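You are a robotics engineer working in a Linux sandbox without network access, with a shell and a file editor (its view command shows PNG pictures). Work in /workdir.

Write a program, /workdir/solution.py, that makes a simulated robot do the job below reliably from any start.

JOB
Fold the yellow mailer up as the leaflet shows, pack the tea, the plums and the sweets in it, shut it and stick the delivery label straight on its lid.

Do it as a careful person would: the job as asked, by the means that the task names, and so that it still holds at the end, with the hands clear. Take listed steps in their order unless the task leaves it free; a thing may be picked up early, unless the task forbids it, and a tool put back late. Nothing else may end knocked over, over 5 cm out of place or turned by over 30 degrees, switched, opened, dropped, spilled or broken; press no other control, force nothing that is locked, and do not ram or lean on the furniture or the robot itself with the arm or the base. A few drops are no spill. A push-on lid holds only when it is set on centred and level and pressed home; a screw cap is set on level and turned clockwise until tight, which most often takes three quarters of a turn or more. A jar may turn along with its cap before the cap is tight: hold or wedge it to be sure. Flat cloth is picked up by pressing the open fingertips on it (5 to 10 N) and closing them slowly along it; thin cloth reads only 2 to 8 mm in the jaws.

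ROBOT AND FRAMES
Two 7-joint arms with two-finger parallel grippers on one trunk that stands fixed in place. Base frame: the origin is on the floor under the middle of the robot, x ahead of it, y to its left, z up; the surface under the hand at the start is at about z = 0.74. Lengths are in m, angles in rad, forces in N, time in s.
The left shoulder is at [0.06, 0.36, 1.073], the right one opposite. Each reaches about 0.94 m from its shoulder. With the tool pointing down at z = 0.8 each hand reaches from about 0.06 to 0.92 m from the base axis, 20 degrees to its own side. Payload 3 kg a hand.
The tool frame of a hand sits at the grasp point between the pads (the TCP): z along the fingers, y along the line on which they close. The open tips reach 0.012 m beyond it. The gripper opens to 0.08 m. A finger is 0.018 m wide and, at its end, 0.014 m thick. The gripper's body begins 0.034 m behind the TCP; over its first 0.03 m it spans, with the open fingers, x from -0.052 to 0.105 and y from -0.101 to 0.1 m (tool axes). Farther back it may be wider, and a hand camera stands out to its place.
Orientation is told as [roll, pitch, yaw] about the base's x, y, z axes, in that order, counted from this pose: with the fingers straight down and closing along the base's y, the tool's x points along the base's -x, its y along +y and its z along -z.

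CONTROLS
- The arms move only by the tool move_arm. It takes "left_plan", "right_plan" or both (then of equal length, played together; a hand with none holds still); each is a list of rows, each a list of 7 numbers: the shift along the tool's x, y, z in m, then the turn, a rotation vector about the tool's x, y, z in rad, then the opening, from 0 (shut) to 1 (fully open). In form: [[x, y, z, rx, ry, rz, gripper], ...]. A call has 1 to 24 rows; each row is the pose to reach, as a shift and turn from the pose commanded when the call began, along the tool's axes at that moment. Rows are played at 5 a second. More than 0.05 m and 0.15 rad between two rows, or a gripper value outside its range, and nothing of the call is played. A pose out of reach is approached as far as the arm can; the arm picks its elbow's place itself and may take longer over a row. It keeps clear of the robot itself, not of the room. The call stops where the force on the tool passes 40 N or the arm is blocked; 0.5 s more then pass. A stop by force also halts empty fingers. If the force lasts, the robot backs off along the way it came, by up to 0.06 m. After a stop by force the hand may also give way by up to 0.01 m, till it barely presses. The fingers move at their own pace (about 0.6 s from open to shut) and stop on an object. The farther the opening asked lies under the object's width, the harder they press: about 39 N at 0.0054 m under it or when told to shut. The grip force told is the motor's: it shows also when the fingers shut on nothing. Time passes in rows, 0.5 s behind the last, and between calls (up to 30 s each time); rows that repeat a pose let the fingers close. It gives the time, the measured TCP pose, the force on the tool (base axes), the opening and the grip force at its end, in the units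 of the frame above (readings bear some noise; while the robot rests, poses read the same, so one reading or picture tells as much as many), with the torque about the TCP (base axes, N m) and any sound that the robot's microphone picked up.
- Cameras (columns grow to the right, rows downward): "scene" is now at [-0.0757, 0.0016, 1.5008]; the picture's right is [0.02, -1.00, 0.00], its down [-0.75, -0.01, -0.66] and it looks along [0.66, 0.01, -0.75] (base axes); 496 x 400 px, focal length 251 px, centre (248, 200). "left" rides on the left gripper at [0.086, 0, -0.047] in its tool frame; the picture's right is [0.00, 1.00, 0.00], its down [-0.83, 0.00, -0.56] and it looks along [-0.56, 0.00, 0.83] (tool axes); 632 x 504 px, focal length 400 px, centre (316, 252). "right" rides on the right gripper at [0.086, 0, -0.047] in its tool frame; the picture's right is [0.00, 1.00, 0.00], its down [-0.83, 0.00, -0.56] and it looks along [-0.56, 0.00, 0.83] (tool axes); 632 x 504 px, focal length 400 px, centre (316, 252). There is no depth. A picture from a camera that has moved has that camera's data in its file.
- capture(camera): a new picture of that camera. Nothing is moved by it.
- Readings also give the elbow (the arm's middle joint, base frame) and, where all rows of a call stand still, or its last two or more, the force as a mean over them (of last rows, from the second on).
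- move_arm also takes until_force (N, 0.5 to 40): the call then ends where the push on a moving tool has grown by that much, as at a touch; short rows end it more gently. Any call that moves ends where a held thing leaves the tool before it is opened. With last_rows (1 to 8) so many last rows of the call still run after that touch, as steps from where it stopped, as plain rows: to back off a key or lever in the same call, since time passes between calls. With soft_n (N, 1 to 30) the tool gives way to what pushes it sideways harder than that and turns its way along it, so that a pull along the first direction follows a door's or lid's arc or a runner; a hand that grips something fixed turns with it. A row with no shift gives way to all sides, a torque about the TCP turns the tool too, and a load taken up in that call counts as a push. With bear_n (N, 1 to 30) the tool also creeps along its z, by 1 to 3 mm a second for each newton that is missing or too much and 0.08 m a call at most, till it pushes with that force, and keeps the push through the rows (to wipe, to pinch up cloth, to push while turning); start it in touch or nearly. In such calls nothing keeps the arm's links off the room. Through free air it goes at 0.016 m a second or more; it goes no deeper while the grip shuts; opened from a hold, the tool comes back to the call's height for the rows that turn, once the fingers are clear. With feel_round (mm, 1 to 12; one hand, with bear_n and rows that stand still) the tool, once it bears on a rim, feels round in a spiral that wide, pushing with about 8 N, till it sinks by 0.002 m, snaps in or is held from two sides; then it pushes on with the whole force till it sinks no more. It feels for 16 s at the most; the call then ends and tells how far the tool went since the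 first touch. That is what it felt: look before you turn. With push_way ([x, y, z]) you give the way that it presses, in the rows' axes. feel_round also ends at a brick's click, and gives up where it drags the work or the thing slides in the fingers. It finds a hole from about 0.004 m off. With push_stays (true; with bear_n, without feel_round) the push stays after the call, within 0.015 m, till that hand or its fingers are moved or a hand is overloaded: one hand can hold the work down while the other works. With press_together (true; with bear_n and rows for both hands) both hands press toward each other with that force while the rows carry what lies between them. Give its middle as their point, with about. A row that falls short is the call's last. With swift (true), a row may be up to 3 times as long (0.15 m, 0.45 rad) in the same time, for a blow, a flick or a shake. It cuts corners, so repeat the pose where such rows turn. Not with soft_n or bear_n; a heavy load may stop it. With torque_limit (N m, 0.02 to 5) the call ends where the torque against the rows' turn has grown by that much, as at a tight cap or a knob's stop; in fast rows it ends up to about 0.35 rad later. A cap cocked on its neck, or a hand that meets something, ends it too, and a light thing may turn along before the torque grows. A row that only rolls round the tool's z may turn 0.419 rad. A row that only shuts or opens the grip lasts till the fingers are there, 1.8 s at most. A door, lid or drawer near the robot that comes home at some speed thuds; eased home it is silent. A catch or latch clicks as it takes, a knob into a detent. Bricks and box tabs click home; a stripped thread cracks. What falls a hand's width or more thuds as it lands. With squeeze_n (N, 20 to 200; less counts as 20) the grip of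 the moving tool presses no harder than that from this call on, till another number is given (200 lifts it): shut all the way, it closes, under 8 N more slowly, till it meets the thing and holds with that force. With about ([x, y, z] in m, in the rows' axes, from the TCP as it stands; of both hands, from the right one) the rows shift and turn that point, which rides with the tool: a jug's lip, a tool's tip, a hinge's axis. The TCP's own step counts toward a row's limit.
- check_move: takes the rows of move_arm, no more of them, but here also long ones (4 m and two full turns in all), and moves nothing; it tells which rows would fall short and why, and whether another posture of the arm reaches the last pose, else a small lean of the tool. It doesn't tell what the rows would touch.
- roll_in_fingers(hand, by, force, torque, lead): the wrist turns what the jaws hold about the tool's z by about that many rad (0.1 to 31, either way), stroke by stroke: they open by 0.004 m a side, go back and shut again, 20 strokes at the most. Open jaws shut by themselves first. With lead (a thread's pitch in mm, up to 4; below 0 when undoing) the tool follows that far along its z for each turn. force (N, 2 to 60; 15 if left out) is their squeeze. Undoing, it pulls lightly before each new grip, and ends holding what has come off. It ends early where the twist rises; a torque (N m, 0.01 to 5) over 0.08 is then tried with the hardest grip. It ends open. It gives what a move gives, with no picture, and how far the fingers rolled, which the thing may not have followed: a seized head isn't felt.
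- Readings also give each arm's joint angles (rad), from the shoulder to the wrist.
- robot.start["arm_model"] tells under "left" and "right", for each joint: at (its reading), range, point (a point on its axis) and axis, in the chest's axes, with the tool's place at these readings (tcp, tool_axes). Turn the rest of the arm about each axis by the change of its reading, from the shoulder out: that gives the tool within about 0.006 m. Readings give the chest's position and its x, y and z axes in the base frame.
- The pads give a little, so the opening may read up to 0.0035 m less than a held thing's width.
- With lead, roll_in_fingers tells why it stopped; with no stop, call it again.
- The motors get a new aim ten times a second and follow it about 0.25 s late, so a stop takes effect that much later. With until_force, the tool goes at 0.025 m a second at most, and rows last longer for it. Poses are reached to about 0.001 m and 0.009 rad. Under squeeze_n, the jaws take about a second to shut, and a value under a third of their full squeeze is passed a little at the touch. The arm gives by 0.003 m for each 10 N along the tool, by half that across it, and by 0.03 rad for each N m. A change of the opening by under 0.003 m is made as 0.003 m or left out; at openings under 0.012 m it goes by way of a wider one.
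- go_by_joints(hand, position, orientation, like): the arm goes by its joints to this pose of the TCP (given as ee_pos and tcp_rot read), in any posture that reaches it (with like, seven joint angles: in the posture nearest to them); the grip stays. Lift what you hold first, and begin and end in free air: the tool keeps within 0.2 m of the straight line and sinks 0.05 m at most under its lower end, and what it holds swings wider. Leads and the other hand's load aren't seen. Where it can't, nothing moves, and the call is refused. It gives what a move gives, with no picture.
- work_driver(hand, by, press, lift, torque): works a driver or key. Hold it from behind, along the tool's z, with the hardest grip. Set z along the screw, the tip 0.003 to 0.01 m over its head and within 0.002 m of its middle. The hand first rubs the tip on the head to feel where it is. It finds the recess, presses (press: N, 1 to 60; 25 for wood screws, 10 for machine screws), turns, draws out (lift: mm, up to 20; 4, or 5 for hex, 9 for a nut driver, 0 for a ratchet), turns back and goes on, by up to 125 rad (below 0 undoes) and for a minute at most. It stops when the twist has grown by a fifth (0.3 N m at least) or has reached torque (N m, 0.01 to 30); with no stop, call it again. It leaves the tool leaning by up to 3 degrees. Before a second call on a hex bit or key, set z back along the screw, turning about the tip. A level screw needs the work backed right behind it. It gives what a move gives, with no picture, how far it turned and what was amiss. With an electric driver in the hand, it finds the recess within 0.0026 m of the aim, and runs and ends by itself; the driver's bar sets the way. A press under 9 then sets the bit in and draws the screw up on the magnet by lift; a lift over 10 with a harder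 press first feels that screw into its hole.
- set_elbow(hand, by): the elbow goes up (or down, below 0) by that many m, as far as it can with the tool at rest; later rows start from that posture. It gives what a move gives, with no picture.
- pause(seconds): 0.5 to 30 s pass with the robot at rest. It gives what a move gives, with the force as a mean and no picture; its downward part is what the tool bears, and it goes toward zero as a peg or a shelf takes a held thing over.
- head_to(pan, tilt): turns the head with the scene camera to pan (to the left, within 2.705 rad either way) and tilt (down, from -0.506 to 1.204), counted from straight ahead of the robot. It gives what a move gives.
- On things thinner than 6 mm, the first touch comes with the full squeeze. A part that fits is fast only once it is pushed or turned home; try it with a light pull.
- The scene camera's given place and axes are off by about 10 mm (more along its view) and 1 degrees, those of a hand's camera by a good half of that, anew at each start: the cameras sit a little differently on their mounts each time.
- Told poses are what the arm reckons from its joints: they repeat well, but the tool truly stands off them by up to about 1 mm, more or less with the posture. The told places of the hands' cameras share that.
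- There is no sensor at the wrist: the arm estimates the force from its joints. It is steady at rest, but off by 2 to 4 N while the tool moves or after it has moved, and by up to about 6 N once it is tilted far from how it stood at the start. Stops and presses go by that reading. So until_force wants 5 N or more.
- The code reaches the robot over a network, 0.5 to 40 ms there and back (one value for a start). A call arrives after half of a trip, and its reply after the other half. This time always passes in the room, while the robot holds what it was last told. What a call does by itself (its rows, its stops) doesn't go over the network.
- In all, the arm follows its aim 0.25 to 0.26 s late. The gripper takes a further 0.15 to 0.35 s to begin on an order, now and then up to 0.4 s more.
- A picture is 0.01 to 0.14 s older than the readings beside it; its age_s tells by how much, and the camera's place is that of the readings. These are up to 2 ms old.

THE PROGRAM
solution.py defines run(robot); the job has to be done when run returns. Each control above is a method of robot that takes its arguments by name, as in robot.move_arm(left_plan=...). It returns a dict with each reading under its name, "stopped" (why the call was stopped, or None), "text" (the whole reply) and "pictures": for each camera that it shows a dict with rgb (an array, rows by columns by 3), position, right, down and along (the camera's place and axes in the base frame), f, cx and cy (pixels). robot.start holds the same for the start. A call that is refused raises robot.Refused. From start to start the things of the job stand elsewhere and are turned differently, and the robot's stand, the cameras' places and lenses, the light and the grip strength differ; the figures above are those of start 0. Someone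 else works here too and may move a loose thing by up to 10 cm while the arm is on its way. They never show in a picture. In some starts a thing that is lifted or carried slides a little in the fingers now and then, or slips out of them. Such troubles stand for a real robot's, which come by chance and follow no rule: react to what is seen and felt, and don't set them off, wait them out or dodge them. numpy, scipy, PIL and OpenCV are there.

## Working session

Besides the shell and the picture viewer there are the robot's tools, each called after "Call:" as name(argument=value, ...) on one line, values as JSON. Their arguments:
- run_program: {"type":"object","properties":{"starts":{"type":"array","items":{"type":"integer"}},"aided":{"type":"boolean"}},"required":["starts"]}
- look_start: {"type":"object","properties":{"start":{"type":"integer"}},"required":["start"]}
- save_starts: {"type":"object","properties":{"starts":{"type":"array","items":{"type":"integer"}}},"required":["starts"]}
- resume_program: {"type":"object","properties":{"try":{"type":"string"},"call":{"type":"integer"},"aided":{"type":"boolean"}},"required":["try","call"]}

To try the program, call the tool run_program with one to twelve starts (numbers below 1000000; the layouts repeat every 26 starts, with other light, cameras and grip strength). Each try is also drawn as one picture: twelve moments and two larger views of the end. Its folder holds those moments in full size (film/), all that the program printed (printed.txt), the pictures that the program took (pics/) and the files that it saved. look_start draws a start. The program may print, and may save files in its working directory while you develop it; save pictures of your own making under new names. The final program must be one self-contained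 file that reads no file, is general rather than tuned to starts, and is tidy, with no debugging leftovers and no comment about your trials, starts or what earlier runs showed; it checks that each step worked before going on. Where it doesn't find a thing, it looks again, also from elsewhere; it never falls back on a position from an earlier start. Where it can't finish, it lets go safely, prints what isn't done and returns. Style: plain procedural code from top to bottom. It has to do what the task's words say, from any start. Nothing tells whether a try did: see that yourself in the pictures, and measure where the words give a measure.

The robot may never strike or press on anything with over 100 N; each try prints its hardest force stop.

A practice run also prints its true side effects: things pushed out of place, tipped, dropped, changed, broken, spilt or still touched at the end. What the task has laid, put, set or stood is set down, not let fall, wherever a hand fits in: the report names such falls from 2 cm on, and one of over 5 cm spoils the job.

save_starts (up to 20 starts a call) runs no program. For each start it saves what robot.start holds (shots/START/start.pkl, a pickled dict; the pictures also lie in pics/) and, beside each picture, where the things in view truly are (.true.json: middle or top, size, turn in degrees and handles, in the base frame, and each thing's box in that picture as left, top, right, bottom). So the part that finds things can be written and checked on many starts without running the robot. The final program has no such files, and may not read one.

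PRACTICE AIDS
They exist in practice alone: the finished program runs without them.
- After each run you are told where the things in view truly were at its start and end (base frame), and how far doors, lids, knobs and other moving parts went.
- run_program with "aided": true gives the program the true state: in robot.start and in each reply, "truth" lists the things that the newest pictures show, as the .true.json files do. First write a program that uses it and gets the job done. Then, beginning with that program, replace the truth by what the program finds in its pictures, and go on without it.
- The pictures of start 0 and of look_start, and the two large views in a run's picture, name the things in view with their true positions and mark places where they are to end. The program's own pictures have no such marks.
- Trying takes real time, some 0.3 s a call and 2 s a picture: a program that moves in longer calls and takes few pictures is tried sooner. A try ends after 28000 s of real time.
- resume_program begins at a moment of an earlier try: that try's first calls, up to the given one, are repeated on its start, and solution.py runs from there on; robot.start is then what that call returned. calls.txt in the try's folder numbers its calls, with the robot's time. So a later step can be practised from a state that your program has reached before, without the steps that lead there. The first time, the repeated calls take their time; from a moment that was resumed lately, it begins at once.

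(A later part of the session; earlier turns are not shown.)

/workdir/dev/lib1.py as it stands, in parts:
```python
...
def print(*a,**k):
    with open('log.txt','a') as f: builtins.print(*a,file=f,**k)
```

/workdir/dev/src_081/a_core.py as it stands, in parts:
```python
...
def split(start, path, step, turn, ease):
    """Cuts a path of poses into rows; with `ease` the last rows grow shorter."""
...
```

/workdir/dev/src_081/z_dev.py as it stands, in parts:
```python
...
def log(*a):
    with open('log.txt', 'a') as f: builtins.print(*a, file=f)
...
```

```bash
cd /workdir; cat dev/src/d2_plan.py; cat dev/dik.py
```

```text
# ---------------------------------------------------------------- making room
# A zone is a list of rectangles (left, right, front, back) in the mailer's frame.

BLANK = [(-0.23, 0.23, -0.06, 0.06), (-0.15, 0.15, -0.12, 0.225), (-0.085, 0.085, 0.2, 0.287)]
TRAY = [(-0.23, 0.23, -0.06, 0.06), (-0.15, 0.15, -0.12, 0.175)]
LOW_WORK = TRAY + [(-0.31, 0.31, -0.04, 0.05)]
HIGH_WORK = TRAY + [(-0.385, 0.385, -0.07, 0.05), (-0.35, 0.35, -0.09, 0.1), (-0.27, 0.27, -0.125, 0.175)]
SHOULDERS = {side: vec(0.06, -0.36 * side) for side in HAND}
OVERHANG = 0.02         # of the front wall, while the first creases are made


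def wing_zones(side):
    """The zones that low and high things have to keep out of while that hand raises the back wall."""
    def beside(reach, front, back):
        return (*sorted([0, reach * side]), front, back)

    low = BLANK + [beside(0.19, 0.15, 0.25), beside(-0.31, -0.04, 0.05)]
    return low, low + [beside(0.3, 0, 0.19), beside(0.26, 0, 0.31), beside(0.21, -0.16, 0), beside(-0.26, -0.11, 0.11)]


def feeder_points():
    """Points round the feeder and the label that sticks out of it."""
    body = [(x, FEEDER_BEHIND + y, 0) for x in (-0.06, 0, 0.06) for y in (-0.06, 0, 0.06)]
    return placed(np.vstack([body, block(LABEL)[:2]]), world['label'])[:, :2]


def room(points, places, zone):
    """How far each point lies outside the zone at each of the places; below 0 inside."""
    offset = np.reshape(points, (1, -1, 2)) - np.reshape(places, (-1, 1, 3))[..., :2]
    yaw = np.reshape(places, (-1, 3))[:, 2:]
    x = offset[..., 0] * np.cos(yaw) + offset[..., 1] * np.sin(yaw)
    y = offset[..., 1] * np.cos(yaw) - offset[..., 0] * np.sin(yaw)
    gaps = []
    for left, right, front, back in zone:
        across, along = np.maximum(left - x, x - right), np.maximum(front - y, y - back)
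        gaps.append(np.hypot(np.maximum(across, 0), np.maximum(along, 0)) + np.minimum(np.maximum(across, along), 0))
    return np.min(gaps, 0)


def room_outside(zones, points):
    """How far each point lies outside all of the zones, each of which is given with its places."""
    return np.min([room(points, places, zone).min(0) for places, zone in zones], 0)


def crowding(places, low, high):
    """For each place, a cost for how near the feeder, the leaflet and the robot are, and the room left to each carton."""
    stand = [(0.14, y) for y in np.arange(-0.2, 0.21, 0.05)]
    fixed = np.vstack([feeder_points(), world['leaflet'][::4], world['leaflet'][-1:], stand])
    gap = room(fixed, places, high).min(1)
    cost = 300 * np.maximum(0.012 - gap, 0) + 25 * np.maximum(0.04 - gap, 0)
    return cost, room([place[:2] for place in world['cartons'].values()], places, low)


def place_cost(places, low, high, best_x):
    """A cost for working at each of the places: what is in the way, and how far it is from where the arms work best."""
    cost, cartons = crowding(places, low, high)
    return cost + 0.4 * (cartons < 0.055).sum(1) + (((places - vec(best_x, 0, -90 * DEG)) / vec(0.07, 0.25, 0.45)) ** 2).sum(1)


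def reach(side, places, x, y):
    """How far the point (x, y) of that hand's half lies from its shoulder at each of the places."""
    return room(SHOULDERS[side], places, [(side * x, side * x, y, y)])[:, 0]


def reach_cost(places):
    """A cost for each place at which a hand would fold too near its shoulder or too far from it."""
    return sum(30 * np.maximum(0.45 - reach(side, places, 0.07, -0.07), 0)
               + 60 * np.maximum(0.36 - reach(side, places, 0.24, -0.05), 0)
               + 150 * np.maximum(reach(side, places, 0.02, 0.09) - 0.78, 0) for side in HAND)


def route(start, goal, bow=(0, 0), turns=0):
    """Places from start to goal, along a line that is bent aside by `bow`."""
    change = vec(*(goal - start)[:2], wrap(goal[2] - start[2]) + 2 * np.pi * turns)
    return np.array([start + change * part + vec(*bow, 0) * np.sin(np.pi * part) for part in np.linspace(0, 1, 25)])


def route_cost(places):
    cost, cartons = crowding(places, BLANK, BLANK)
    length = np.linalg.norm(np.diff(places * vec(1, 1, 0.2), axis=0), axis=1).sum()
    off_table = max(world['edge'] + 0.09 - places[:, 0].min(), 0)
    return cost.max() + 0.2 * cost.mean() + 0.4 * (cartons.min(0) < 0.055).sum() + 3 * length + 200 * off_table


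def best_route(goal):
    """The cheapest way for the flat blank to `goal`, and its cost."""
    start = world['mailer']
    turn = wrap(goal[2] - start[2])
    routes = [route(start, goal, (x, y), turns) for x in (-0.05, 0, 0.05) for y in (-0.1, -0.05, 0, 0.05, 0.1)
              for turns in [0] + [-np.sign(turn)] * int(abs(turn) > 2)]
    costs = [route_cost(places) for places in routes]
    return routes[int(np.argmin(costs))], min(costs)


def choose_places():
    """Chooses where and by which hand the blank is creased at the table's edge, where and by which hand its back wall is raised,
    and where the rest is done."""
    places = np.array([(x, y, yaw * DEG) for x in np.arange(max(0.42, world['edge'] + 0.1), 0.6, 0.015)
                       for y in np.arange(-0.2, 0.35, 0.02) for yaw in range(-114, -65, 6)])
    work_cost = place_cost(places, LOW_WORK, HIGH_WORK, 0.54) + reach_cost(places)
    endings = []
    for side in HAND:
        wing_cost = place_cost(places, *wing_zones(side), 0.49) + 150 * np.maximum(reach(side, places, 0.16, 0.3) - 0.8, 0)
        for work in (work_cost.argmin(), (work_cost + wing_cost).argmin()):
            apart = np.linalg.norm((places - places[work]) * vec(1, 1, 0.2), axis=1)
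            cost = work_cost[work] + wing_cost + 3 * apart + 0.4 * (apart > 0)
            endings.append((cost.min(), side, places[cost.argmin()], places[work]))
    plans = []
    for side in HAND:
        for y in np.arange(0, 0.27, 0.03) * side:
            edge = vec(world['edge'] + 0.119 - OVERHANG, y, -90 * DEG)
            first = best_route(edge)[1] + ((abs(y) - 0.07) / 0.2) ** 2
            plans += [(first + route_cost(route(edge, wing)) + cost + 0.3 * (sweeper != side), side, edge, sweeper, wing, work)
                      for cost, sweeper, wing, work in endings]
    best = min(plans, key=lambda plan: plan[0])
    world.update(zip(['edge hand', 'edge place', 'wing hand', 'wing place', 'work place'], best[1:]))
    log('plan', round(best[0], 2), world['edge hand'], world['wing hand'], *[np.round(world[k + ' place'] / vec(1, 1, DEG), 3) for k in ('edge', 'wing', 'work')])


# differential-IK replay of mock poses: python3 dev/dik.py LAYOUT...
import pickle,sys,numpy as np,cv2
AM=pickle.load(open('/workdir/shots/7/start.pkl','rb'))['arm_model']
M={s:{k:np.array(v) for k,v in AM[h].items()} for s,h in((1,'right'),(-1,'left'))}
O=np.array([0,0,1.073])
def rod(v): return cv2.Rodrigues(np.asarray(v,float))[0]
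def fk(side,q):
    m=M[side]; R=np.eye(3); t=np.zeros(3); P=np.zeros((7,3)); A=np.zeros((7,3))
    for i in range(7):
        p=R@m['point'][i]+t; a=R@m['axis'][i]; a/=np.linalg.norm(a); P[i]=p; A[i]=a
        T=rod(a*(q[i]-m['at'][i])); R=T@R; t=T@(t-p)+p
    return P+O,A,R@m['tcp']+t+O,R@m['tool_axes'].T
def err_jac(side,q,pose):
    P,A,t,R=fk(side,q)
    e=np.r_[pose[0]-t,0.3*cv2.Rodrigues(pose[1]@R.T)[0].ravel()]
    return e,np.vstack([np.cross(A,t-P).T,0.3*A.T]),P
def track(side,q,pose,iters=12,like=None,damp=0.02):
    rg=M[side]['range']
    for it in range(iters):
        e,J,P=err_jac(side,q,pose)
        if np.linalg.norm(e)<2e-4 and like is None: break
        e=e*min(1,0.03/(np.linalg.norm(e)+1e-9))
        free=np.ones(7)
        for _ in range(3):
            Jf=J*free; Ji=Jf.T@np.linalg.inv(Jf@Jf.T+damp**2*np.eye(6)); dq=Ji@e
            if like is not None: dq+=0.3*(np.diag(free)-np.linalg.pinv(Jf)@Jf)@(like-q)
            bad=((q+dq<rg[:,0])|(q+dq>rg[:,1]))&(free>0)
            if not bad.any(): break
            free[bad]=0
        q=np.clip(q+dq,rg[:,0],rg[:,1])
    e,J,P=err_jac(side,q,pose)
    return q,np.linalg.norm(e),P
def nearest(side,pose,like):
    like=np.array(like,float); best=None
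    for d in (0,1.5,-1.5):
        q=like.copy(); q[6]=np.clip(q[6]+d,*M[side]['range'][6])
        q,e,P=track(side,q,pose,80,like); q,e,P=track(side,q,pose,30)
        c=np.linalg.norm(q-like)+1000*max(e-0.001,0)
        if best is None or c<best[0]: best=c,q,e,P
        if e<0.001: break
    return best[1:]
def replay(n,show=None):
    Q=pickle.load(open(f'/tmp/mock/poses{n}.pkl','rb')); st=pickle.load(open(f'/workdir/shots/{n}/start.pkl','rb'))
    q={1:np.array(st['right_joint angles']),-1:np.array(st['left_joint angles'])}; worst={}
    for i,r in enumerate(Q):
        for s in r['moving']:
            q[s],e,P=nearest(s,r['pose'][s],r['like']) if r['kind']=='joints' else track(s,q[s],r['pose'][s])
            rg=M[s]['range']; mg=np.minimum(q[s]-rg[:,0],rg[:,1]-q[s]); key=('LR'[s>0],[f for f in r['stack'] if f not in('<listcomp>','swing','bend','carry')][0])
            if show and show in r['stack'] and s>0: print(i,key,np.round(q[s],2),np.round(P[3],2),round(e,4))
            v=mg.min()-e*20
            if key not in worst or v<worst[key][0]: worst[key]=(v,int(mg.argmin())+1,e,q[s][4])
    print(n,' '.join(f"{k[0]}:{k[1]}(J{v[1]} {v[0]:.2f} J5={v[3]:.1f})" for k,v in worst.items() if v[0]<0.06),flush=True)
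if __name__=='__main__':
    import os
    for a in sys.argv[1:]: replay(int(a),os.environ.get('SHOW'))
```

```bash
cd /workdir; sed -n '/DONE making room/,/DONE shutting/p' runs/083_start527/log.txt | cut -c1-200; echo; sed -n '/DONE raising the front/,/DONE raising the back/p' runs/083_start532/log.txt | cut -c1-200
```

```text
t799 c440 DONE making room for the wings of the lid
t813 c447 LOOK2 fit0.96 at 0.555 0.016 -91 err[-0.1,-0.2,0.4]  || 
t822 c450 stage 5: M[-0,0,-0]t0 Rwin=25 Ltop=90 | l[-2,1,23]w59.2 r[2,1,0]w39.8 
t824 c451 stage 11: M[-0,-1,-0]t0 Rwin=90 | l[0,1,23]w59.2 r[3,2,2]w53.7 
t826 c452 stage 20: M[-0,0,-0]t0 Rwin=166 lid=-3 | l[-1,0,23]w59.2 r[2,-3,0]w11.8 
t838 c458 LOOK2 fit0.89 at 0.555 0.016 -91 err[-0.6,0.1,0.2] lid=-1+0 Rwin=94+2 || Rwin=94 lid=-1
t838 c458 DONE folding the wings of the lid
t858 c468 LOOK2 fit0.97 at 0.555 0.016 -91 err[0.0,0.6,0.5]  || 
t868 c471 stage 5: M[1,-0,-1]t0 Lwin=25 | l[-2,1,0]w39.7 r[3,-4,24]w60.0 
t870 c472 stage 11: M[1,-1,0]t0 Lwin=89 | l[-3,2,-2]w53.6 r[3,-4,24]w59.8 
t872 c473 stage 20: M[1,-1,0]t0 Lwin=167 | l[-2,-2,0]w10.9 r[2,-3,23]w59.8 
t883 c479 LOOK2 fit0.98 at 0.555 0.016 -91 err[-0.2,0.6,0.6] lid=-1-1 Lwin=91+5 || Lwin=91
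t883 c479 DONE folding the wings of the lid
t889 c482 tuck pinched: M[1,0,-1]t0 | l[1,1,1]w2.7 r[3,-1,23]w59.8 
t891 c483 stage 8: M[1,0,-1]t0 back=87 lid=-6 tuck=36 | l[0,-2,4]w2.9 r[3,0,22]w59.8 
t893 c484 stage 16: M[1,0,-1]t0 Rtop=91 tuck=77 | l[-1,-2,6]w2.7 r[3,-1,23]w59.8 
t901 c488 tuck rest: M[1,0,-1]t0 Rinn=89 back=89 lid=-0 tuck=42 | l[2,0,-3]w39.8 r[3,-1,23]w59.8 
t907 c493 LOOK2 fit0.88 at 0.555 0.016 -91 err[0.2,0.7,0.6] lid=-0-3 tuck=42+86 || 
t907 c493 DONE folding the tuck flap
   STOP 494 stopped in row 10 (left hand): the force on the tool passed its limit at 48 N (the readings are from after the
   FAILED shut_lid () Failed('stopped in row 10 (left hand): the force on the tool passed its limit at 48 N (the readings are from after the stop); the commanded pose is now the measured one')
t911 c495 at failure: M[34,33,-24]t2 Rtop=93 Rinn=86 Rwin=122 | l[0,2,0]w62.9 r[2,-1,3]w59.7 
t924 c504 LOOK3 fit0.98 at 0.602 -0.023 -105 err[0.7,0.4,0.1] lid=-1-2 tuck=33+4 Lwin=91+6 || Rwin=86 tuck=33
t938 c511 LOOK2 fit0.98 at 0.603 -0.023 -105 err[-0.0,0.8,0.2] Rwin=87+9 Lwin=91+7 || 
t944 c513 stage 2: M[1,0,-0]t0 back=91 lid=11 tuck=60 | l[3,0,4]w79.8 r[4,-3,25]w60.0 
t946 c514 stage 4: M[1,0,-0]t0 lid=30 tuck=83 | l[-2,-2,6]w80.0 r[5,-3,25]w60.0 
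t949 c515 stage 6: M[1,0,-0]t0 Rwin=89 lid=49 tuck=112 | l[0,-2,7]w53.4 r[3,-3,25]w60.0 
t950 c516 stage 8: M[1,0,-0]t0 lid=67 | l[1,-1,6]w51.4 r[4,-2,25]w60.0 
t952 c517 on lid: M[1,0,-0]t0 tuck=104 | l[0,5,1]w80.0 r[4,-3,26]w60.0 
t954 c518 92: M[1,0,-0]t0 lid=89 tuck=90 | l[0,2,4]w79.9 r[5,-3,26]w60.0 
t956 c519 off: M[1,0,-0]t0 | l[0,0,0]w79.8 r[4,-3,26]w60.0 
t965 c523 home: M[1,0,-0]t0 lid=91 tuck=88 | l[0,-1,5]w11.6 r[5,-4,26]w60.0 
t981 c533 LOOK3 fit1.00 at 0.603 -0.023 -105 err[-0.1,0.0,0.1] lid=91-2 Rwin=89+7 || 
t981 c533 DONE shutting the lid

t378 c223 DONE raising the front wall
t386 c226 stage 10: M[-0,-1,-0]t0 back=48 lid=6 Lwin=2 | l[-1,4,0]w70.2 r[2,-7,25]w80.0 
t389 c227 stage 20: M[-0,-1,-0]t0 lid=8 Lwin=4 | l[-1,3,3]w39.4 r[1,-8,25]w80.0 
t392 c228 stage 30: M[-0,-1,1]t0 | l[-2,1,4]w39.1 r[2,-7,26]w80.0 
t411 c234 LOOK2 fit0.91 at 0.497 -0.019 -95 err[0.5,-0.7,-0.6] back=74+1 lid=1+1 || back=74 lid=1 Lwin=2
   STOP 237 stopped in row 1 (left hand): the force on the tool passed its limit at 42 N (the readings are from after the 
   FAILED raise_back_wall () Failed('stopped in row 1 (left hand): the force on the tool passed its limit at 42 N (the readings are from after the stop); the commanded pose is now the measured one')
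t416 c238 at failure: M[-1,0,-0]t0 front=79 | l[1,1,4]w2.9 r[2,-1,2]w80.0 
t427 c248 LOOK3 fit0.96 at 0.498 -0.019 -96 err[0.3,-0.5,0.5] back=73+1 lid=1+0 rock=0+0 || front=77
t432 c251 pinched front: M[-1,-1,0]t0 front=79 | l[-2,0,3]w2.9 
t435 c254 LOOK2 fit0.97 at 0.541 0.102 -96 err[1.5,-1.6,0.3]  || back=71
t450 c264 LOOK2 fit0.91 at 0.542 0.102 -96 err[0.0,-0.6,0.4] front=77+2 || front=77
t450 c264 DONE raising the back wall
```

```bash
cd /workdir; python3 - <<'E'
import glob,re,collections
n=collections.Counter(); bad=[]
for f in sorted(glob.glob('runs/07[689]_*/log.txt')+glob.glob('runs/08[03]_*/log.txt')):
    for l in open(f):
        if 'LOOK' not in l or 'err[' not in l: continue
        head=l.split('||')[0]
        for k,t,e in re.findall(r'(\w+)=(-?\d+)([+-]\d+)',head):
            n[k]+=1
            if abs(int(e))>12: bad.append((f.split('/')[1],head.split()[1],head.split()[2],head.split()[3],k,t,e))
print(n)
for b in bad: print(*b)
E
cat dev/relook.py; grep -n "look(" dev/src/[e-i]*.py
```

```text
Counter({'front': 311, 'back': 272, 'lid': 190, 'rock': 171, 'Rinn': 124, 'Rout': 117, 'Lout': 77, 'Lfe': 75, 'Linn': 69, 'Rbe': 63, 'Rtop': 62, 'Lbe': 59, 'Rfe': 54, 'Lwin': 49, 'Rwin': 40, 'Ltop': 30, 'tuck': 13})
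076_start29 c206 LOOK3 fit0.95 Rbe 77 -35
076_start29 c212 LOOK2 fit0.96 Rbe 77 -34
076_start29 c228 LOOK3 fit0.94 Rbe 77 -33
076_start29 c234 LOOK2 fit0.94 Rbe 77 -32
076_start29 c250 LOOK3 fit0.96 Rbe 77 -31
076_start29 c256 LOOK2 fit0.95 Rbe 77 -31
076_start29 c272 LOOK3 fit0.95 Rbe 76 -30
076_start29 c278 LOOK2 fit0.96 Rbe 76 -30
076_start29 c372 LOOK3 fit0.78 front 75 +35
076_start29 c372 LOOK3 fit0.78 Lfe 74 +22
076_start29 c412 LOOK3 fit0.81 Lfe 49 +47
076_start29 c447 LOOK3 fit0.87 Lfe 49 +47
076_start29 c488 LOOK3 fit0.83 Lfe 49 +47
076_start30 c328 LOOK3 fit0.85 Lfe 74 +19
076_start30 c363 LOOK3 fit0.90 Lfe 74 +19
076_start30 c404 LOOK3 fit0.86 Lfe 69 +24
076_start30 c439 LOOK3 fit0.90 Lfe 69 +24
076_start43 c358 LOOK3 fit0.87 Rout 52 +39
076_start43 c358 LOOK3 fit0.87 Rtop 37 -37
076_start43 c358 LOOK3 fit0.87 Lfe 80 +13
076_start43 c393 LOOK3 fit0.88 Rout 51 +48
076_start43 c393 LOOK3 fit0.88 Rtop 37 -37
076_start43 c393 LOOK3 fit0.88 Rinn 67 +39
076_start43 c393 LOOK3 fit0.88 Lfe 75 +18
076_start43 c428 LOOK3 fit0.85 Rout 50 +35
076_start43 c428 LOOK3 fit0.85 Rtop 37 -37
076_start43 c428 LOOK3 fit0.85 Lfe 73 +20
076_start43 c463 LOOK3 fit0.84 Rout 50 +27
076_start43 c463 LOOK3 fit0.84 Rtop 37 -37
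076_start43 c463 LOOK3 fit0.84 Lfe 73 +20
078_start29 c284 LOOK2 fit0.96 front 90 +45
078_start42 c303 LOOK3 fit0.86 Rout 51 +28
078_start42 c303 LOOK3 fit0.86 Rtop 38 -38
078_start42 c303 LOOK3 fit0.86 Rinn 75 +55
078_start42 c326 LOOK2 fit0.75 front 88 +14
078_start42 c326 LOOK2 fit0.75 Rout 51 +27
078_start42 c326 LOOK2 fit0.75 Rtop 38 -38
078_start42 c326 LOOK2 fit0.75 Rinn 75 +55
078_start42 c326 LOOK2 fit0.75 Lfe 69 +15
078_start42 c351 LOOK3 fit0.93 Lfe 66 +18
078_start42 c374 LOOK2 fit0.96 Ltop 22 -22
078_start42 c374 LOOK2 fit0.96 Linn 32 +22
078_start44 c264 LOOK2 fit0.89 front 88 +41
078_start44 c371 LOOK3 fit0.87 Ltop 40 -40
078_start44 c371 LOOK3 fit0.87 Linn 75 +37
078_start49 c266 LOOK2 fit0.96 front 91 +32
078_start50 c303 LOOK2 fit0.95 front 90 +26
079_start26 c277 LOOK2 fit0.91 front 90 +25
079_start26 c497 LOOK3 fit1.00 lid 92 +15
079_start26 c511 LOOK3 fit1.00 lid 92 +14
079_start26 c525 LOOK3 fit1.00 lid 92 +14
079_start26 c554 LOOK3 fit0.99 lid 91 +15
079_start26 c574 LOOK3 fit1.00 lid 92 +14
079_start28 c288 LOOK2 fit0.88 front 90 +45
079_start34 c261 LOOK2 fit0.88 front 91 +38
079_start34 c291 LOOK2 fit0.90 front 90 +32
079_start34 c342 LOOK2 fit0.96 Ltop 19 -19
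079_start34 c342 LOOK2 fit0.96 Linn 32 +22
079_start36 c310 LOOK2 fit0.89 front 90 +20
079_start37 c294 LOOK2 fit0.72 front 90 +30
079_start37 c323 LOOK3 fit0.94 Lfe 71 +13
079_start37 c346 LOOK2 fit0.92 Ltop 17 -17
079_start37 c346 LOOK2 fit0.92 Linn 34 +18
079_start43 c302 LOOK2 fit0.86 front 90 +37
079_start43 c337 LOOK3 fit0.94 Lfe 69 +15
079_start43 c360 LOOK2 fit0.98 Ltop 33 -33
079_start43 c360 LOOK2 fit0.98 Linn 16 +36
079_start43 c412 LOOK3 fit0.96 Ltop 70 -70
079_start43 c412 LOOK3 fit0.96 Linn 109 -57
080_start26 c277 LOOK2 fit0.89 front 90 +29
080_start28 c481 LOOK3 fit1.00 lid 92 +19
080_start28 c510 LOOK3 fit1.00 lid 91 +19
080_start28 c530 LOOK3 fit1.00 lid 92 +18
080_start38 c333 LOOK2 fit0.93 front 90 +36
080_start43 c335 LOOK2 fit0.75 Lout 43 +23
080_start43 c335 LOOK2 fit0.75 Linn 44 -22
080_start47 c553 LOOK3 fit1.00 lid 91 +15
080_start47 c582 LOOK3 fit1.00 lid 91 +15
080_start47 c602 LOOK3 fit1.00 lid 92 +15
083_start520 c277 LOOK2 fit0.90 front 90 +25
083_start522 c490 LOOK3 fit1.00 lid 91 +21
083_start522 c519 LOOK3 fit1.00 lid 91 +20
083_start522 c539 LOOK3 fit1.00 lid 92 +21
083_start525 c215 LOOK2 fit0.95 front 90 +35
083_start527 c493 LOOK2 fit0.88 tuck 42 +86
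083_start528 c261 LOOK2 fit0.90 front 89 +33
083_start530 c304 LOOK2 fit0.93 front 90 +34
083_start530 c364 LOOK2 fit0.93 front 90 +19
083_start530 c420 LOOK2 fit0.78 front 89 +25
083_start530 c472 LOOK2 fit0.96 Ltop 24 -24
083_start530 c472 LOOK2 fit0.96 Linn 28 +26
083_start531 c294 LOOK2 fit0.76 front 91 +34
083_start531 c346 LOOK3 fit0.80 Rout 51 +36
083_start531 c346 LOOK3 fit0.80 Rtop 39 -39
083_start531 c370 LOOK2 fit0.72 Rout 51 +38
083_start531 c370 LOOK2 fit0.72 Rtop 39 -39
083_start531 c545 LOOK2 fit1.00 Rwin 94 -76
083_start532 c364 LOOK2 fit0.92 front 90 +25
083_start532 c589 LOOK3 fit1.00 lid 92 +20
083_start532 c618 LOOK3 fit1.00 lid 91 +20
083_start532 c638 LOOK3 fit1.00 lid 92 +20
083_start534 c294 LOOK2 fit0.77 front 90 +37
083_start539 c264 LOOK2 fit0.75 front 91 +18
# replays the looks of recorded runs with the present perception, carrying its own estimates
exec(open('/workdir/dev/data.py').read())
for d in runs(*sys.argv[1:]):
    D,S,fs=load(d); own=None; out=[]
    for rec in D:
        if rec['kind']!='look': continue
        panels=tuple(p for p in rec['panels'] if p[0]!='top')
        vs=views_of(d,rec); true=true_values(rec)
        if own is None: own=dict(world['folds'])
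        for k,v in rec['world']['folds'].items():
            if v in (89,90) or (k=='rock' and v==0): own[k]=v
        for s_ in HAND:
            if true.get(('outer',s_),0)>85: own.update(dict.fromkeys(['front','back',('front ear',s_),('back ear',s_),('top',s_),('inner',s_)],89))
        world['folds']=dict(own)
        t0=time.time(); values,fit=measure_mailer(vs,{**own,**values_of(world['mailer'])},panels,1)
        own.update({k:values[k] for k in panels})
        e=[(values['x']-true['x'])*1000,(values['y']-true['y'])*1000,wrap(values['yaw']-true['yaw'],360)]
        bad=max(abs(e[0]),abs(e[1]))>1.8 or abs(e[2])>0.7 or fit<0.8
        tr=lambda k: true[k]+(true['top',k[1]] if k[0]=='inner' else 0)
        if bad or set(panels)-{'rock'}: out.append(f"c{rec['call']} "+(f"fit{fit:.2f} {np.round(e,1).tolist()} " if bad else '')+' '.join(f"{nm(k)}={tr(k):.0f}{values[k]-tr(k):+.0f}" for k in panels))
    print(d[-11:],' | '.join(out),'%.1fs'%(time.time()-t0))
dev/src/e_fold.py:57:    look('rock')
dev/src/e_fold.py:160:    look()
dev/src/e_fold.py:164:    look('front')
dev/src/e_fold.py:175:    look('back', 'rock')
dev/src/e_fold.py:185:    look()
dev/src/e_fold.py:189:        look('front')
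dev/src/e_fold.py:202:        look('back', 'lid')
dev/src/e_fold.py:260:        look()
dev/src/e_fold.py:267:    look('front', 'back', *ears.values())
dev/src/e_fold.py:377:    look('front', 'back')
dev/src/e_fold.py:446:        look()
dev/src/e_fold.py:459:        look(*wall[:2], held=second)
dev/src/e_fold.py:473:    look(wall[0])
dev/src/f_pack.py:241:    look()
dev/src/g_shut.py:18:    look()
dev/src/g_shut.py:42:    look('lid', ('wing', side))
dev/src/g_shut.py:74:    look('lid', 'tuck')
dev/src/g_shut.py:137:    look('lid')
dev/src/h_label.py:117:    look()
dev/src/i_job.py:28:                    look(*panels)
```

```bash
cd /workdir; sed -n 1,215p dev/src/e_fold.py
```

```text
# ---------------------------------------------------------------- folding
# Poses are written for the right hand on the right half and mirrored by `side`.

def press_card(side, point, axes, width, force, doing='pressing', slant=0.0):
    """Pins the card to the table with both finger tips."""
    x, y = point
    tipped = max(0.1 - y, 0) * np.sin(world['folds']['rock'] * DEG)
    move(side, pose_at(side, (x, y, 0.10), axes, width), pose_at(side, (x, y, 0.025 + tipped), axes, width))
    resync(side)
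    move(side, pose_at(side, (x, y, 0.012), axes, width), step=0.004)
    check(feel(side, pose_at(side, (x, y, -0.003), axes, width), step=0.001), 'the card was not felt')
    bear_down(side, force, doing, slant)
    world['folds']['rock'] = 0


def hold_flap(side):
    if world['doing'][side] != 'holding the flap':
        press_card(side, (0.18, 0), tool_axes(0, (18, 0)), FULL, 25, 'holding the flap')


def drag_mailer(goal):
    """Slides the flat blank toward `goal` under the finger tips of both hands, which keep aside from the feeder."""
    start = world['mailer']
    change = vec(*(goal - start)[:2], wrap(goal[2] - start[2]))
    line = way(-90 - (start[2] + change[2] / 2) / DEG)
    axes = {side: tool_axes(-90 * side, (8, -10 * side)) for side in HAND}

    def contact(side, aside):
        return vec(0, 0.015) + (side * 0.11 - aside) * line

    def cramped(aside):
        track = np.array([placed(vec(*contact(1, aside), 0), start + change * part)[:2] for part in (0, 0.4, 0.8, 1.15)])
        gap = np.linalg.norm((track - vec(0, 0.085))[:, None] - feeder_points(), axis=2).min()
        return max(0.075 - gap, 0) + 0.1 * aside + (room(contact(-1, aside), vec(0, 0, 0), BLANK)[0, 0] > -0.015)

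    aside = min((0, 0.02, 0.04, 0.06), key=cramped)

    def tips(side, part):
        return placed(vec(*contact(side, aside), 0), start + change * part)

    def above(side, height):
        return tips(side, 0) + UP * (TIP + height), axes[side], 0

    stop = move_both({side: [above(side, 0.09), above(side, 0.025)] for side in HAND})
    check(not stop, stop)
    for side in HAND:
        resync(side)
        move(side, above(side, 0.010), step=0.005)
        check(feel(side, above(side, -0.002)), 'the blank was not felt')
    low = {side: aim(side)[0] - UP * 0.0028 - tips(side, 0) for side in HAND}
    count = int(max(np.linalg.norm(tips(side, 1.15) - tips(side, 0)) for side in HAND) / 0.006) + 2
    move_both({side: [(low[side] + tips(side, part), axes[side], 0) for part in [0, 0, *np.linspace(0, 1.15, count)]]
               for side in HAND}, ease=False)
    world['mailer'] = goal
    move_both({side: [shifted(aim(side), UP * 0.01), shifted(aim(side), UP * 0.09)] for side in HAND})
    park_both()
    look('rock')


def bring_to_edge():
    """Drags the blank till its front wall overhangs the table's edge."""
    goal = world['edge place']
    for _ in range(16):
        overhang = world['edge'] - in_base([(-0.08, -0.119, 0), (0.08, -0.119, 0)])[:, 0]
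        if abs(overhang - OVERHANG).max() < 0.008 and abs(world['mailer'][1] - goal[1]) < 0.025:
            return
        places = best_route(goal)[0]
        clear_way(places)
        ahead = places - places[0]
        straight = ahead[-1, :2] * np.linspace(0, 1, len(ahead))[:, None]
        beyond = (abs(ahead[:, 2]) > 35 * DEG) | (np.linalg.norm(ahead[:, :2], axis=1) > 0.13)
        beyond[9:] |= abs(ahead[:, :2] - straight).max() > 0.01
        drag_mailer(places[max(np.append(beyond, True).argmax() - 1, 1)])
    raise Failed('the blank could not be brought to the edge of the table')


def pinch_front_wall(side, angle, x=0.06):
    """Holds the mailer by its front wall, which then stands at `angle`."""
    axes = turned(vec(90 - angle, 0, 0) * DEG) @ tool_axes(0, (15, 0))
    grip = vec(x, -0.058, HALF_CARD) + 0.036 * vec(0, -way(angle)[0], way(angle)[1])
    move(side, *[pose_at(side, grip - axes[:, 2] * back + UP * up, axes, 0.06) for back, up in [(0.055, 0.02), (0.035, 0)]])
    resync(side)
    move(side, pose_at(side, grip, axes, 0.06), step=0.01)
    set_width(side, 0, squeeze_n=60)
    note('pinched front', side)
    check(0.001 < reading(side, 'opening') < 0.008, 'the front wall was not gripped')


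def let_go(side, width=0.04, height=0.06):
    set_width(side, width)
    move(side, shifted(aim(side), -aim(side)[1][:, 2] * height), step=0.02)
    resync(side)


def lift_front_edge(side, x, crease, angles, spare, dwell):
    """A pad gets under the overhanging front edge and carries it round the crease at y = `crease`."""
    reach = 0.119 + crease

    def at(angle, gap=0.0):
        lean = np.interp(angle, [0, 15, 55, 75], [22, 28, 28, 15])
        width = np.interp(angle, [45, 80], [FULL, 0.03])
        slope = max(angle, 90 - lean)
        edge = vec(0, crease, HALF_CARD) + reach * vec(0, -way(angle)[0], way(angle)[1])
        edge -= HALF_CARD * vec(0, way(angle)[1], way(angle)[0])
        tip = edge + 0.014 * vec(0, way(slope)[0], -way(slope)[1]) - gap * vec(0, *way(lean))
        return pose_at(side, tip + vec(x, 0, 0), tool_axes(0, (8, -lean)), width, (0, width / 2, TIP))

    start = at(angles[0], 0.008)
    move(side, shifted(start, UP * 0.10), shifted(start, -start[1][:, 2] * 0.03))
    resync(side)
    move(side, start, at(angles[0]), step=0.006)
    move_in_stages(side, [at(angle) for angle in angles], (10, 19), ease=False)
    wait(dwell)
    back = [at(angle) for angle in angles[::-1] if angle > spare]
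    move(side, *back, at(spare, 0.01), shifted(at(spare, 0.02), UP * 0.04), step=0.015, ease=False)
    resync(side)


def wing_stroke(side, rest, top):
    """Poses in which the right hand's rear pad carries the lid wing round the back crease."""
    stroke = []
    for angle in np.concatenate([np.arange(rest, rest + 24, 3), np.arange(rest + 24, top + 1, 4)]):
        bent = {'back': angle, 'lid': 7 * min(1, (angle - rest) / 24)}
        axes, shift = panel_places(bent)['wing', 1]
        edge, slope = axes @ vec(0.108, 0.217, 0) + shift, angle + bent['lid']
        ramp = np.interp(slope, [35, 60], [20, 0])
        lean = np.interp(slope, [15, 60, 100], [12, 25, 35])
        bearing = np.interp(slope, [35, 80], [71, 90])
        tool = tool_axes(bearing - 90, ramp * way(bearing) + vec(lean, 0))
        point = edge - 0.018 * vec(0, *way(max(slope, 90 - ramp)))
        width = np.interp(slope, [45, 90], [FULL, 0.04])
        stroke.append((pose_at(side, point, tool, width, (0, -width / 2, TIP)), bent))
    return stroke


def sweep_wing(side, rest, top, dwell):
    """Gets a pad behind the lid's wing, carries the back wall round from `rest` to `top` and eases it back."""
    path = [pose for pose, _ in wing_stroke(side, rest, top)]
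    frame = about_z(world['mailer'][2])
    back, out = frame @ vec(side * 0.004, 0.012, 0), frame @ vec(side * 0.07, 0, 0)
    move(side, shifted(path[0], back + out + UP * 0.06), shifted(path[0], back + out))
    resync(side)
    move(side, shifted(path[0], back), path[0], step=0.01)
    move_in_stages(side, path, (10, 20), ease=False)
    wait(dwell)
    move(side, *path[-2:10:-2], shifted(path[11], back), shifted(path[11], back + out))
    resync(side)


def slide_mailer(goal):
    """Slides the mailer to `goal` by its front wall; the other hand then holds it down there."""
    side = world['edge hand']
    park(side)
    pinch_front_wall(side, world['folds']['front'], 0.075)
    park(-side, goal)
    start, held = world['mailer'], aim(side)
    turn = about_z(wrap(goal[2] - start[2]))
    move(side, (vec(*goal[:2], 0) + turn @ (held[0] - vec(*start[:2], 0)) + UP * 0.001, turn @ held[1], 0), step=0.012)
    world['mailer'] = goal
    look()
    hold_flap(-side)
    let_go(side)
    park(side)
    look('front')
    check(np.linalg.norm((world['mailer'] - goal) * vec(1, 1, 0.2)) < 0.025, 'the mailer did not slide along')


def crease_back_wall():
    """Gives the back crease a first bend at the table's edge, so that the lid stands off the table."""
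    side = world['edge hand']
    bring_to_edge()
    press_card(-side, (0.06, 0.072), tool_axes(-90, (0, 35)), 0.05, 22)
    lift_front_edge(side, 0.03, 0.058, np.arange(0, 55, 2), 8, 5)
    park_both()
    look('back', 'rock')
    check(world['folds']['back'] > 12, 'the back crease did not take')


def raise_front_wall():
    """Raises the front wall at the table's edge and slides the mailer back onto the table."""
    side, folds = world['edge hand'], world['folds']
    if folds['front'] < 55:
        bring_to_edge()
    press_card(-side, (0.055, -0.002), tool_axes(-90, (0, 23)), 0.06, 27, slant=0.25)
    look()
    if folds['front'] < 55:
        lift_front_edge(side, 0.075, -0.058, np.concatenate([np.arange(0, 24, 3), np.arange(24, 135, 6)]), 55, 12)
        park(side)
        look('front')
        check(folds['front'] > 55, 'the front wall did not stay up')
    slide_mailer(world['wing place'])


def raise_back_wall():
    """Bends the back wall well past upright, and slides the mailer to where the rest is done."""
    side, folds = world['wing hand'], world['folds']
    if folds['back'] < 55:
        hold_flap(-side)
        park(side)
        sweep_wing(side, folds['back'] + 2, 130, 12)
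        park(side)
        look('back', 'lid')
        check(folds['back'] > 55, 'the back wall did not stay up')
    if np.linalg.norm((world['mailer'] - world['work place']) * vec(1, 1, 0.2)) > 0.012:
        slide_mailer(world['work place'])


def ear_place(end, wall, ear, radius, height):
    """Point on an ear's outer face at `height` along the wall, and that face's outward normal; end is -1 at the front."""
    up = vec(0, end * way(wall)[0], way(wall)[1])
    inward = vec(0, -end * way(wall)[1], way(wall)[0])
    along = vec(way(ear)[0], 0, 0) + inward * way(ear)[1]
    normal = vec(way(ear)[1], 0, 0) - inward * way(ear)[0]
    return vec(0.095, end * 0.058, HALF_CARD) + up * height + along * radius + normal * HALF_CARD, normal
```

```bash
cd /workdir; sed -n 215,480p dev/src/e_fold.py
```

```text
def ear_stroke(side, end, rest):
    """Poses that sweep an ear round to its wall, which gives way as it is pushed.
    At the back the hand swings round with the ear, so that its body keeps clear of the lid."""
    stroke = []
    knots = [-20, 10, 50, 70, 90, 110, 140, 170]
    for ear in [-25] + list(range(0, 161, 10)):
        wall = rest + np.interp(ear, [-25, 0, 20, 50, 90, 150], [0, 4, 14, 12, 4, -4])
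        if end > 0:
            camera = np.interp(ear, knots, [-10, -10, -35, -48, -62, -75, -90, -90])
            lean = (np.interp(ear, knots, [38, 36, 34, 26, 16, 8, 0, 0]), np.interp(ear, knots, [-6, 0, 0, 0, -2, -3, -8, -10]))
            width, tip = np.interp(ear, knots, [0.08, 0.08, 0.07, 0.05, 0.04, 0.04, 0.04, 0.04]), 0.028
        else:
            camera, lean = 0, (0, -8)
            width, tip = np.interp(ear, [30, 80, 100], [0.04, 0.022, 0.012]), np.interp(ear, [30, 70], [0.022, 0.029])
        height = np.interp(ear, [40, 90], [0.04, 0.03])
        point, normal = ear_place(end, wall, ear, np.interp(ear, [0, 90, 150], [0.042, 0.036, 0.038]), height)
        point[2] = tip
        axes = tool_axes(camera, lean)
        facing = np.clip(3 * axes.T @ -unit(normal * vec(1, 1, 0)), -1, 1)
        spot = (0.009 * facing[0], -width / 2 if end > 0 else width / 2 + 0.014 * max(0, facing[1]), TIP)
        stroke.append((pose_at(side, point, axes, width, spot), wall, ear))
    return stroke


def fold_ear(side, end, rest):
    """Sweeps an ear round to its wall, which stands at `rest`, and eases it back."""
    path = [pose for pose, _, _ in ear_stroke(side, end, rest)]
    out = about_z(world['mailer'][2]) @ vec(side * 0.06, 0, 0)
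    move(side, shifted(path[0], out + UP * 0.06), shifted(path[0], out * (end > 0) + UP * 0.02), path[0])
    resync(side)
    move_in_stages(side, path, (5, 11), step=0.01)
    if side > 0:
        wait(0.7)       # ears that splay out would wedge the first side flap down
    move(side, *path[-2:7:-1], shifted(path[8], out / 3 + UP * 0.02), shifted(path[8], out + UP * 0.07), step=0.02)
    note('ear rest', side)


def fold_ears(side):
    """Folds the two ears of one side in while the other hand holds its side flap down."""
    ears = {1: ('back ear', side), -1: ('front ear', side)}
    if world['doing'][-side] != 'holding the flap':
        park_both()
        hold_flap(-side)
        look()
    prepare_to_lean(side)
    for end, ear in ears.items():
        if world['folds'][ear] < 70:
            move(side, pose_at(side, (0.22, 0.06 * end, 0.12), tool_axes(0, (15 + 15 * end, 0)), FULL))
            fold_ear(side, end, 72)
    park(side)
    look('front', 'back', *ears.values())
    check(min(world['folds'][ear] for ear in ears.values()) > 70, 'an ear sprang back')


def flap_pose(side, x, z, lean, width, back=0.0, y=-0.008):
    """The outer finger's pad, `back` from its tip, at (x, z); the fingers close across the side wall."""
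    return pose_at(side, (x, y, z), tool_axes(-90, (lean, 0)), width, (0, -width / 2, TIP - back))


def turned_pose(pose, point, rotvec):
    """A pose turned about a line; both are given in the mailer's frame."""
    turn, centre = turned(about_z(world['mailer'][2]) @ rotvec), in_base(point)
    return centre + turn @ (pose[0] - centre), turn @ pose[1], pose[2]


def gripped_flap(side, outer, inner, width=0.0):
    """The fingers on the inner wall, with the outer and the inner wall at these angles to the table."""
    x, z = vec(0.098, HALF_CARD) + 0.061 * way(outer) + 0.007 * way(outer + 10) + 0.033 * way(inner)
    return pose_at(side, (x, -0.015, z), tool_axes(-90, (90 - inner, 0)), width)


def lift_flap(side, foot):
    """The other hand, which grips the front wall, tips the mailer about x = -`foot`, so that a pad gets under the flap.
    The flap is then carried up till it lies between the fingers."""
    def under(angle, gap=0.0):
        x, z = vec(0.098 + gap, HALF_CARD) + 0.129 * way(angle) + HALF_CARD * way(angle - 90)
        return flap_pose(side, x, z, np.interp(angle, [18, 42], [25, 38]), np.interp(angle, [27, 42], [FULL, 0.03]), 0.02, -0.015)

    level = aim(-side)
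    move(-side, turned_pose(level, (-side * foot, 0, 0), vec(0, -side * 0.033 / (0.2275 + foot), 0)), step=0.004, turn=0.02)
    note('tipped', side)
    start = under(13, 0.012)
    move(side, shifted(start, UP * 0.09), shifted(start, -start[1][:, 2] * 0.03))
    resync(side)
    move(side, start, under(13), step=0.006)
    move(-side, shifted(level, -UP * 0.001), step=0.004, turn=0.02)
    note('under', side)
    move(side, *[under(angle) for angle in range(15, 43, 3)], ease=False)
    note('flap 42', side)
    move(side, gripped_flap(side, 28, 50, 0.016), step=0.004, turn=0.03)
    note('flap up', side)


def bend_flap(side, start):
    """Pinches the inner wall, which stands at the angles `start`, and creases it inward; then it creases the outer wall."""
    def bend(*corners):
        steps = [vec(*a) + (vec(*b) - a) * part for a, b in zip(corners, corners[1:]) for part in (0.25, 0.5, 0.75, 1)]
        move(side, *[gripped_flap(side, *angles) for angles in steps], ease=False)

    set_width(side, 0)
    check(0.001 < reading(side, 'opening') < 0.008, 'the side flap was not gripped')
    bend(start, (52, 62), (76, 82))
    note('raised', side)
    bend((76, 82), (50, 56), (28, 50))
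    note('down', side)
    bend((28, 50), (16, 58), (12, 82), (12, 108))
    note('bent', side)
    wait(4)
    bend((12, 108), (45, 110), (76, 114))
    note('up', side)
    wait(5)
    bend((76, 114), (44, 92))
    let_go(side, 0.03, 0.05)
    note('flap rest', side)


def raise_side_wall(side, foot):
    """Takes the side flap between the fingers, as it lies or stands, and creases it."""
    outer = world['folds']['outer', side]
    start = outer, outer + world['folds']['inner', side]
    if start[1] < 45:
        lift_flap(side, foot)
        start = 28, 50
    else:
        grip = gripped_flap(side, *start, 0.05)
        move(side, shifted(grip, -grip[1][:, 2] * 0.06 + UP * 0.03), shifted(grip, -grip[1][:, 2] * 0.04))
        resync(side)
        move(side, grip, step=0.01)
    bend_flap(side, start)


def half_level(side, width):
    """A pose halfway between the view pose and those in which the hand lies level."""
    return pose_at(side, (0.23, -0.04, 0.18), tool_axes(-90, (40, 0)), width)


def ear_hold_pose(side, height, width, x=0.102, y=0.0):
    """A hand lying nearly level, the sides of its finger tips on the top edges of both ears."""
    return pose_at(side, (x, y, height), tool_axes(180, (78, 0)), width, (-0.009, 0, 0.003))


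def draw_walls_upright(side):
    """Bears on the two ears of one side and shuts the fingers, which draws the front and back walls upright."""
    move(side, half_level(side, FULL), ear_hold_pose(side, 0.125, FULL, 0.16), ear_hold_pose(side, 0.085, FULL, 0.135))
    resync(side)
    for y, widths in [(0.004, [FULL, 0.07, 0.06, 0.05, 0.04]), (0, [FULL, 0.07, 0.06, 0.05, 0.04, 0.047])]:
        move(side, shifted(aim(side), UP * (TABLE + 0.085 - aim(side)[0][2])), step=0.01)
        move(side, ear_hold_pose(side, 0.072, FULL, y=y), step=0.015)
        note('B hover', side)
        check(feel(side, ear_hold_pose(side, 0.052, FULL, y=y), step=0.001), 'the ears were not felt')
        top = spot_now(side, (-0.009, 0, 0.003))[2]
        for index, width in enumerate(widths):
            done = min(index / 4, 1)
            pose = ear_hold_pose(side, top - 0.006 - 0.0062 * done, width, 0.102 - 0.0035 * done, y * (1 - done))
            move(side, pose, pose)
        note('B bite', side)
        if y:
            wait(3)
    bear_down(side, 22)
    note('B hold', side)
    look('front', 'back')
    check(min(world['folds']['front'], world['folds']['back']) > 83, 'the walls were not drawn upright')


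def roll_side_wall(side):
    """The inner finger carries the inner wall round and down while the outer finger holds the outer wall upright.
    Where the inner wall leans in already, the fingers come in lower."""
    def through(*corners, **options):
        move(side, *[flap_pose(side, *corner) for corner in corners], **options)

    low, high = (0.04, 0.04) if world['folds']['inner', side] > 58 else (0.058, 0.071)
    through((0.25, 0.12, 30, 0.06), (0.248, low, 30, 0.06))
    resync(side)
    note('corner', side)
    through((0.227, low, 30, 0.06), (0.18, high, 30, 0.06), (0.135, high, 30, 0.06), step=0.008)
    note('outer up', side)
    through((0.128, 0.046, 34, 0.06), (0.113, 0.044, 34, 0.06), step=0.005, turn=0.07, until_force=13)
    note('beside', side)
    through((0.0985, 0.047, 30, 0.045), step=0.005, turn=0.07)
    note('level', side)
    through((0.0985, 0.048, 0, 0.04), step=0.005, turn=0.07)
    note('t0', side)
    through((0.0985, 0.039, 0, 0.034), (0.0985, 0.03, 0, 0.025), step=0.004)
    note('z30', side)
    through((0.1005, 0.026, 0, 0.018), step=0.002)


def seat_tabs(side, firmness):
    """Pinches the double wall flat, keeps the inner pad against it and presses the ridge with the palm till the tabs click."""
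    def straddle(x, z, width=0.02):
        return pose_at(side, (x, -0.008, z), tool_axes(-90), width)

    def press(x, force):
        move(side, straddle(x, 0.012), step=0.0012)
        note('press1 ' + dev_tab(side), side)
        lack = np.clip((force - reading(side, 'force')[2]) * GIVE, 0, 0.005)
        move(side, *[straddle(x, 0.012 - lack)] * 4, step=0.0008)
        note('press2 %.1f ' % (lack * 1000) + dev_tab(side), side)

    middle, world['heard'] = 0.094, ''
    move(side, straddle(middle, 0.021, 0.018), step=0.002)
    move(side, straddle(middle, 0.011, 0.018), step=0.0012)
    note('press0 ' + dev_tab(side), side)
    for push in firmness + vec(0, 0.0008, 0.0016, -0.001, 0.002):
        if 'click' in world['heard']:
            break
        move(side, straddle(middle, 0.0205, 0.018), step=0.002)
        set_width(side, 0, squeeze_n=60)
        middle = spot_now(side)[0]
        note('pinch %.4f ' % middle + dev_tab(side), side)
        set_width(side, 0.02)
        move(side, straddle(middle + push, 0.0195), step=0.002)
        note('out ' + dev_tab(side), side)
        press(middle + push, 33)
    if 'click' in world['heard']:
        move(side, straddle(middle, 0.02), step=0.002)
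        note('eased ' + dev_tab(side), side)
        press(middle, 32)
    move(side, straddle(middle, 0.022, 0.024), straddle(middle, 0.03, 0.024), straddle(middle, 0.09, 0.024), step=0.01)
    note('rolled ' + dev_tab(side), side)
    check('click' in world['heard'], 'the tabs did not click home')


def fold_side_wall(side):
    """For the first side wall the other hand holds the front and back walls upright; for the second the front wall will do."""
    folds, stage, wall = world['folds'], world['side walls'], [(name, side) for name in ('outer', 'inner', 'top')]
    second = stage[-side] == 'latched'
    if world['doing'][-side] != 'parked' or world['doing'][side] != 'parked':
        park_both()
        look()
    if stage[side] == 'creased' and folds['outer', side] < 37:
        stage[side] = 'flat'
    if stage[side] == 'flat' or (stage[side] == 'creased' and second):
        prepare_to_lean(side)
        pinch_front_wall(-side, 88 if second else 72, 0.069 if second else 0.06)
    if stage[side] == 'flat':
        raise_side_wall(side, 0.0995 if second else 0.2275)
        if not second:
            let_go(-side)
            park(-side)
            folds['front'] = 72
        park(side)
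        look(*wall[:2], held=second)
        check(folds[wall[0]] > 30 and folds[wall[1]] > 25, 'the side flap did not stay up')
        stage[side] = 'creased'
    if stage[side] == 'creased':
        if not second:
            prepare_to_lean(side)
            draw_walls_upright(-side)
        roll_side_wall(side)
        seat_tabs(side, 0.0105 if second else 0.0095)
        stage[side] = 'latched'
        if second:
            let_go(-side, 0.03)
        park_both()
    folds.update(dict.fromkeys(['front', 'back', ('front ear', side), ('back ear', side), *wall], 89))
    look(wall[0])
    if folds['outer', side] < 80:
        stage[side], folds['top', side] = 'creased', 45
        raise Failed('the side wall sprang open')
```

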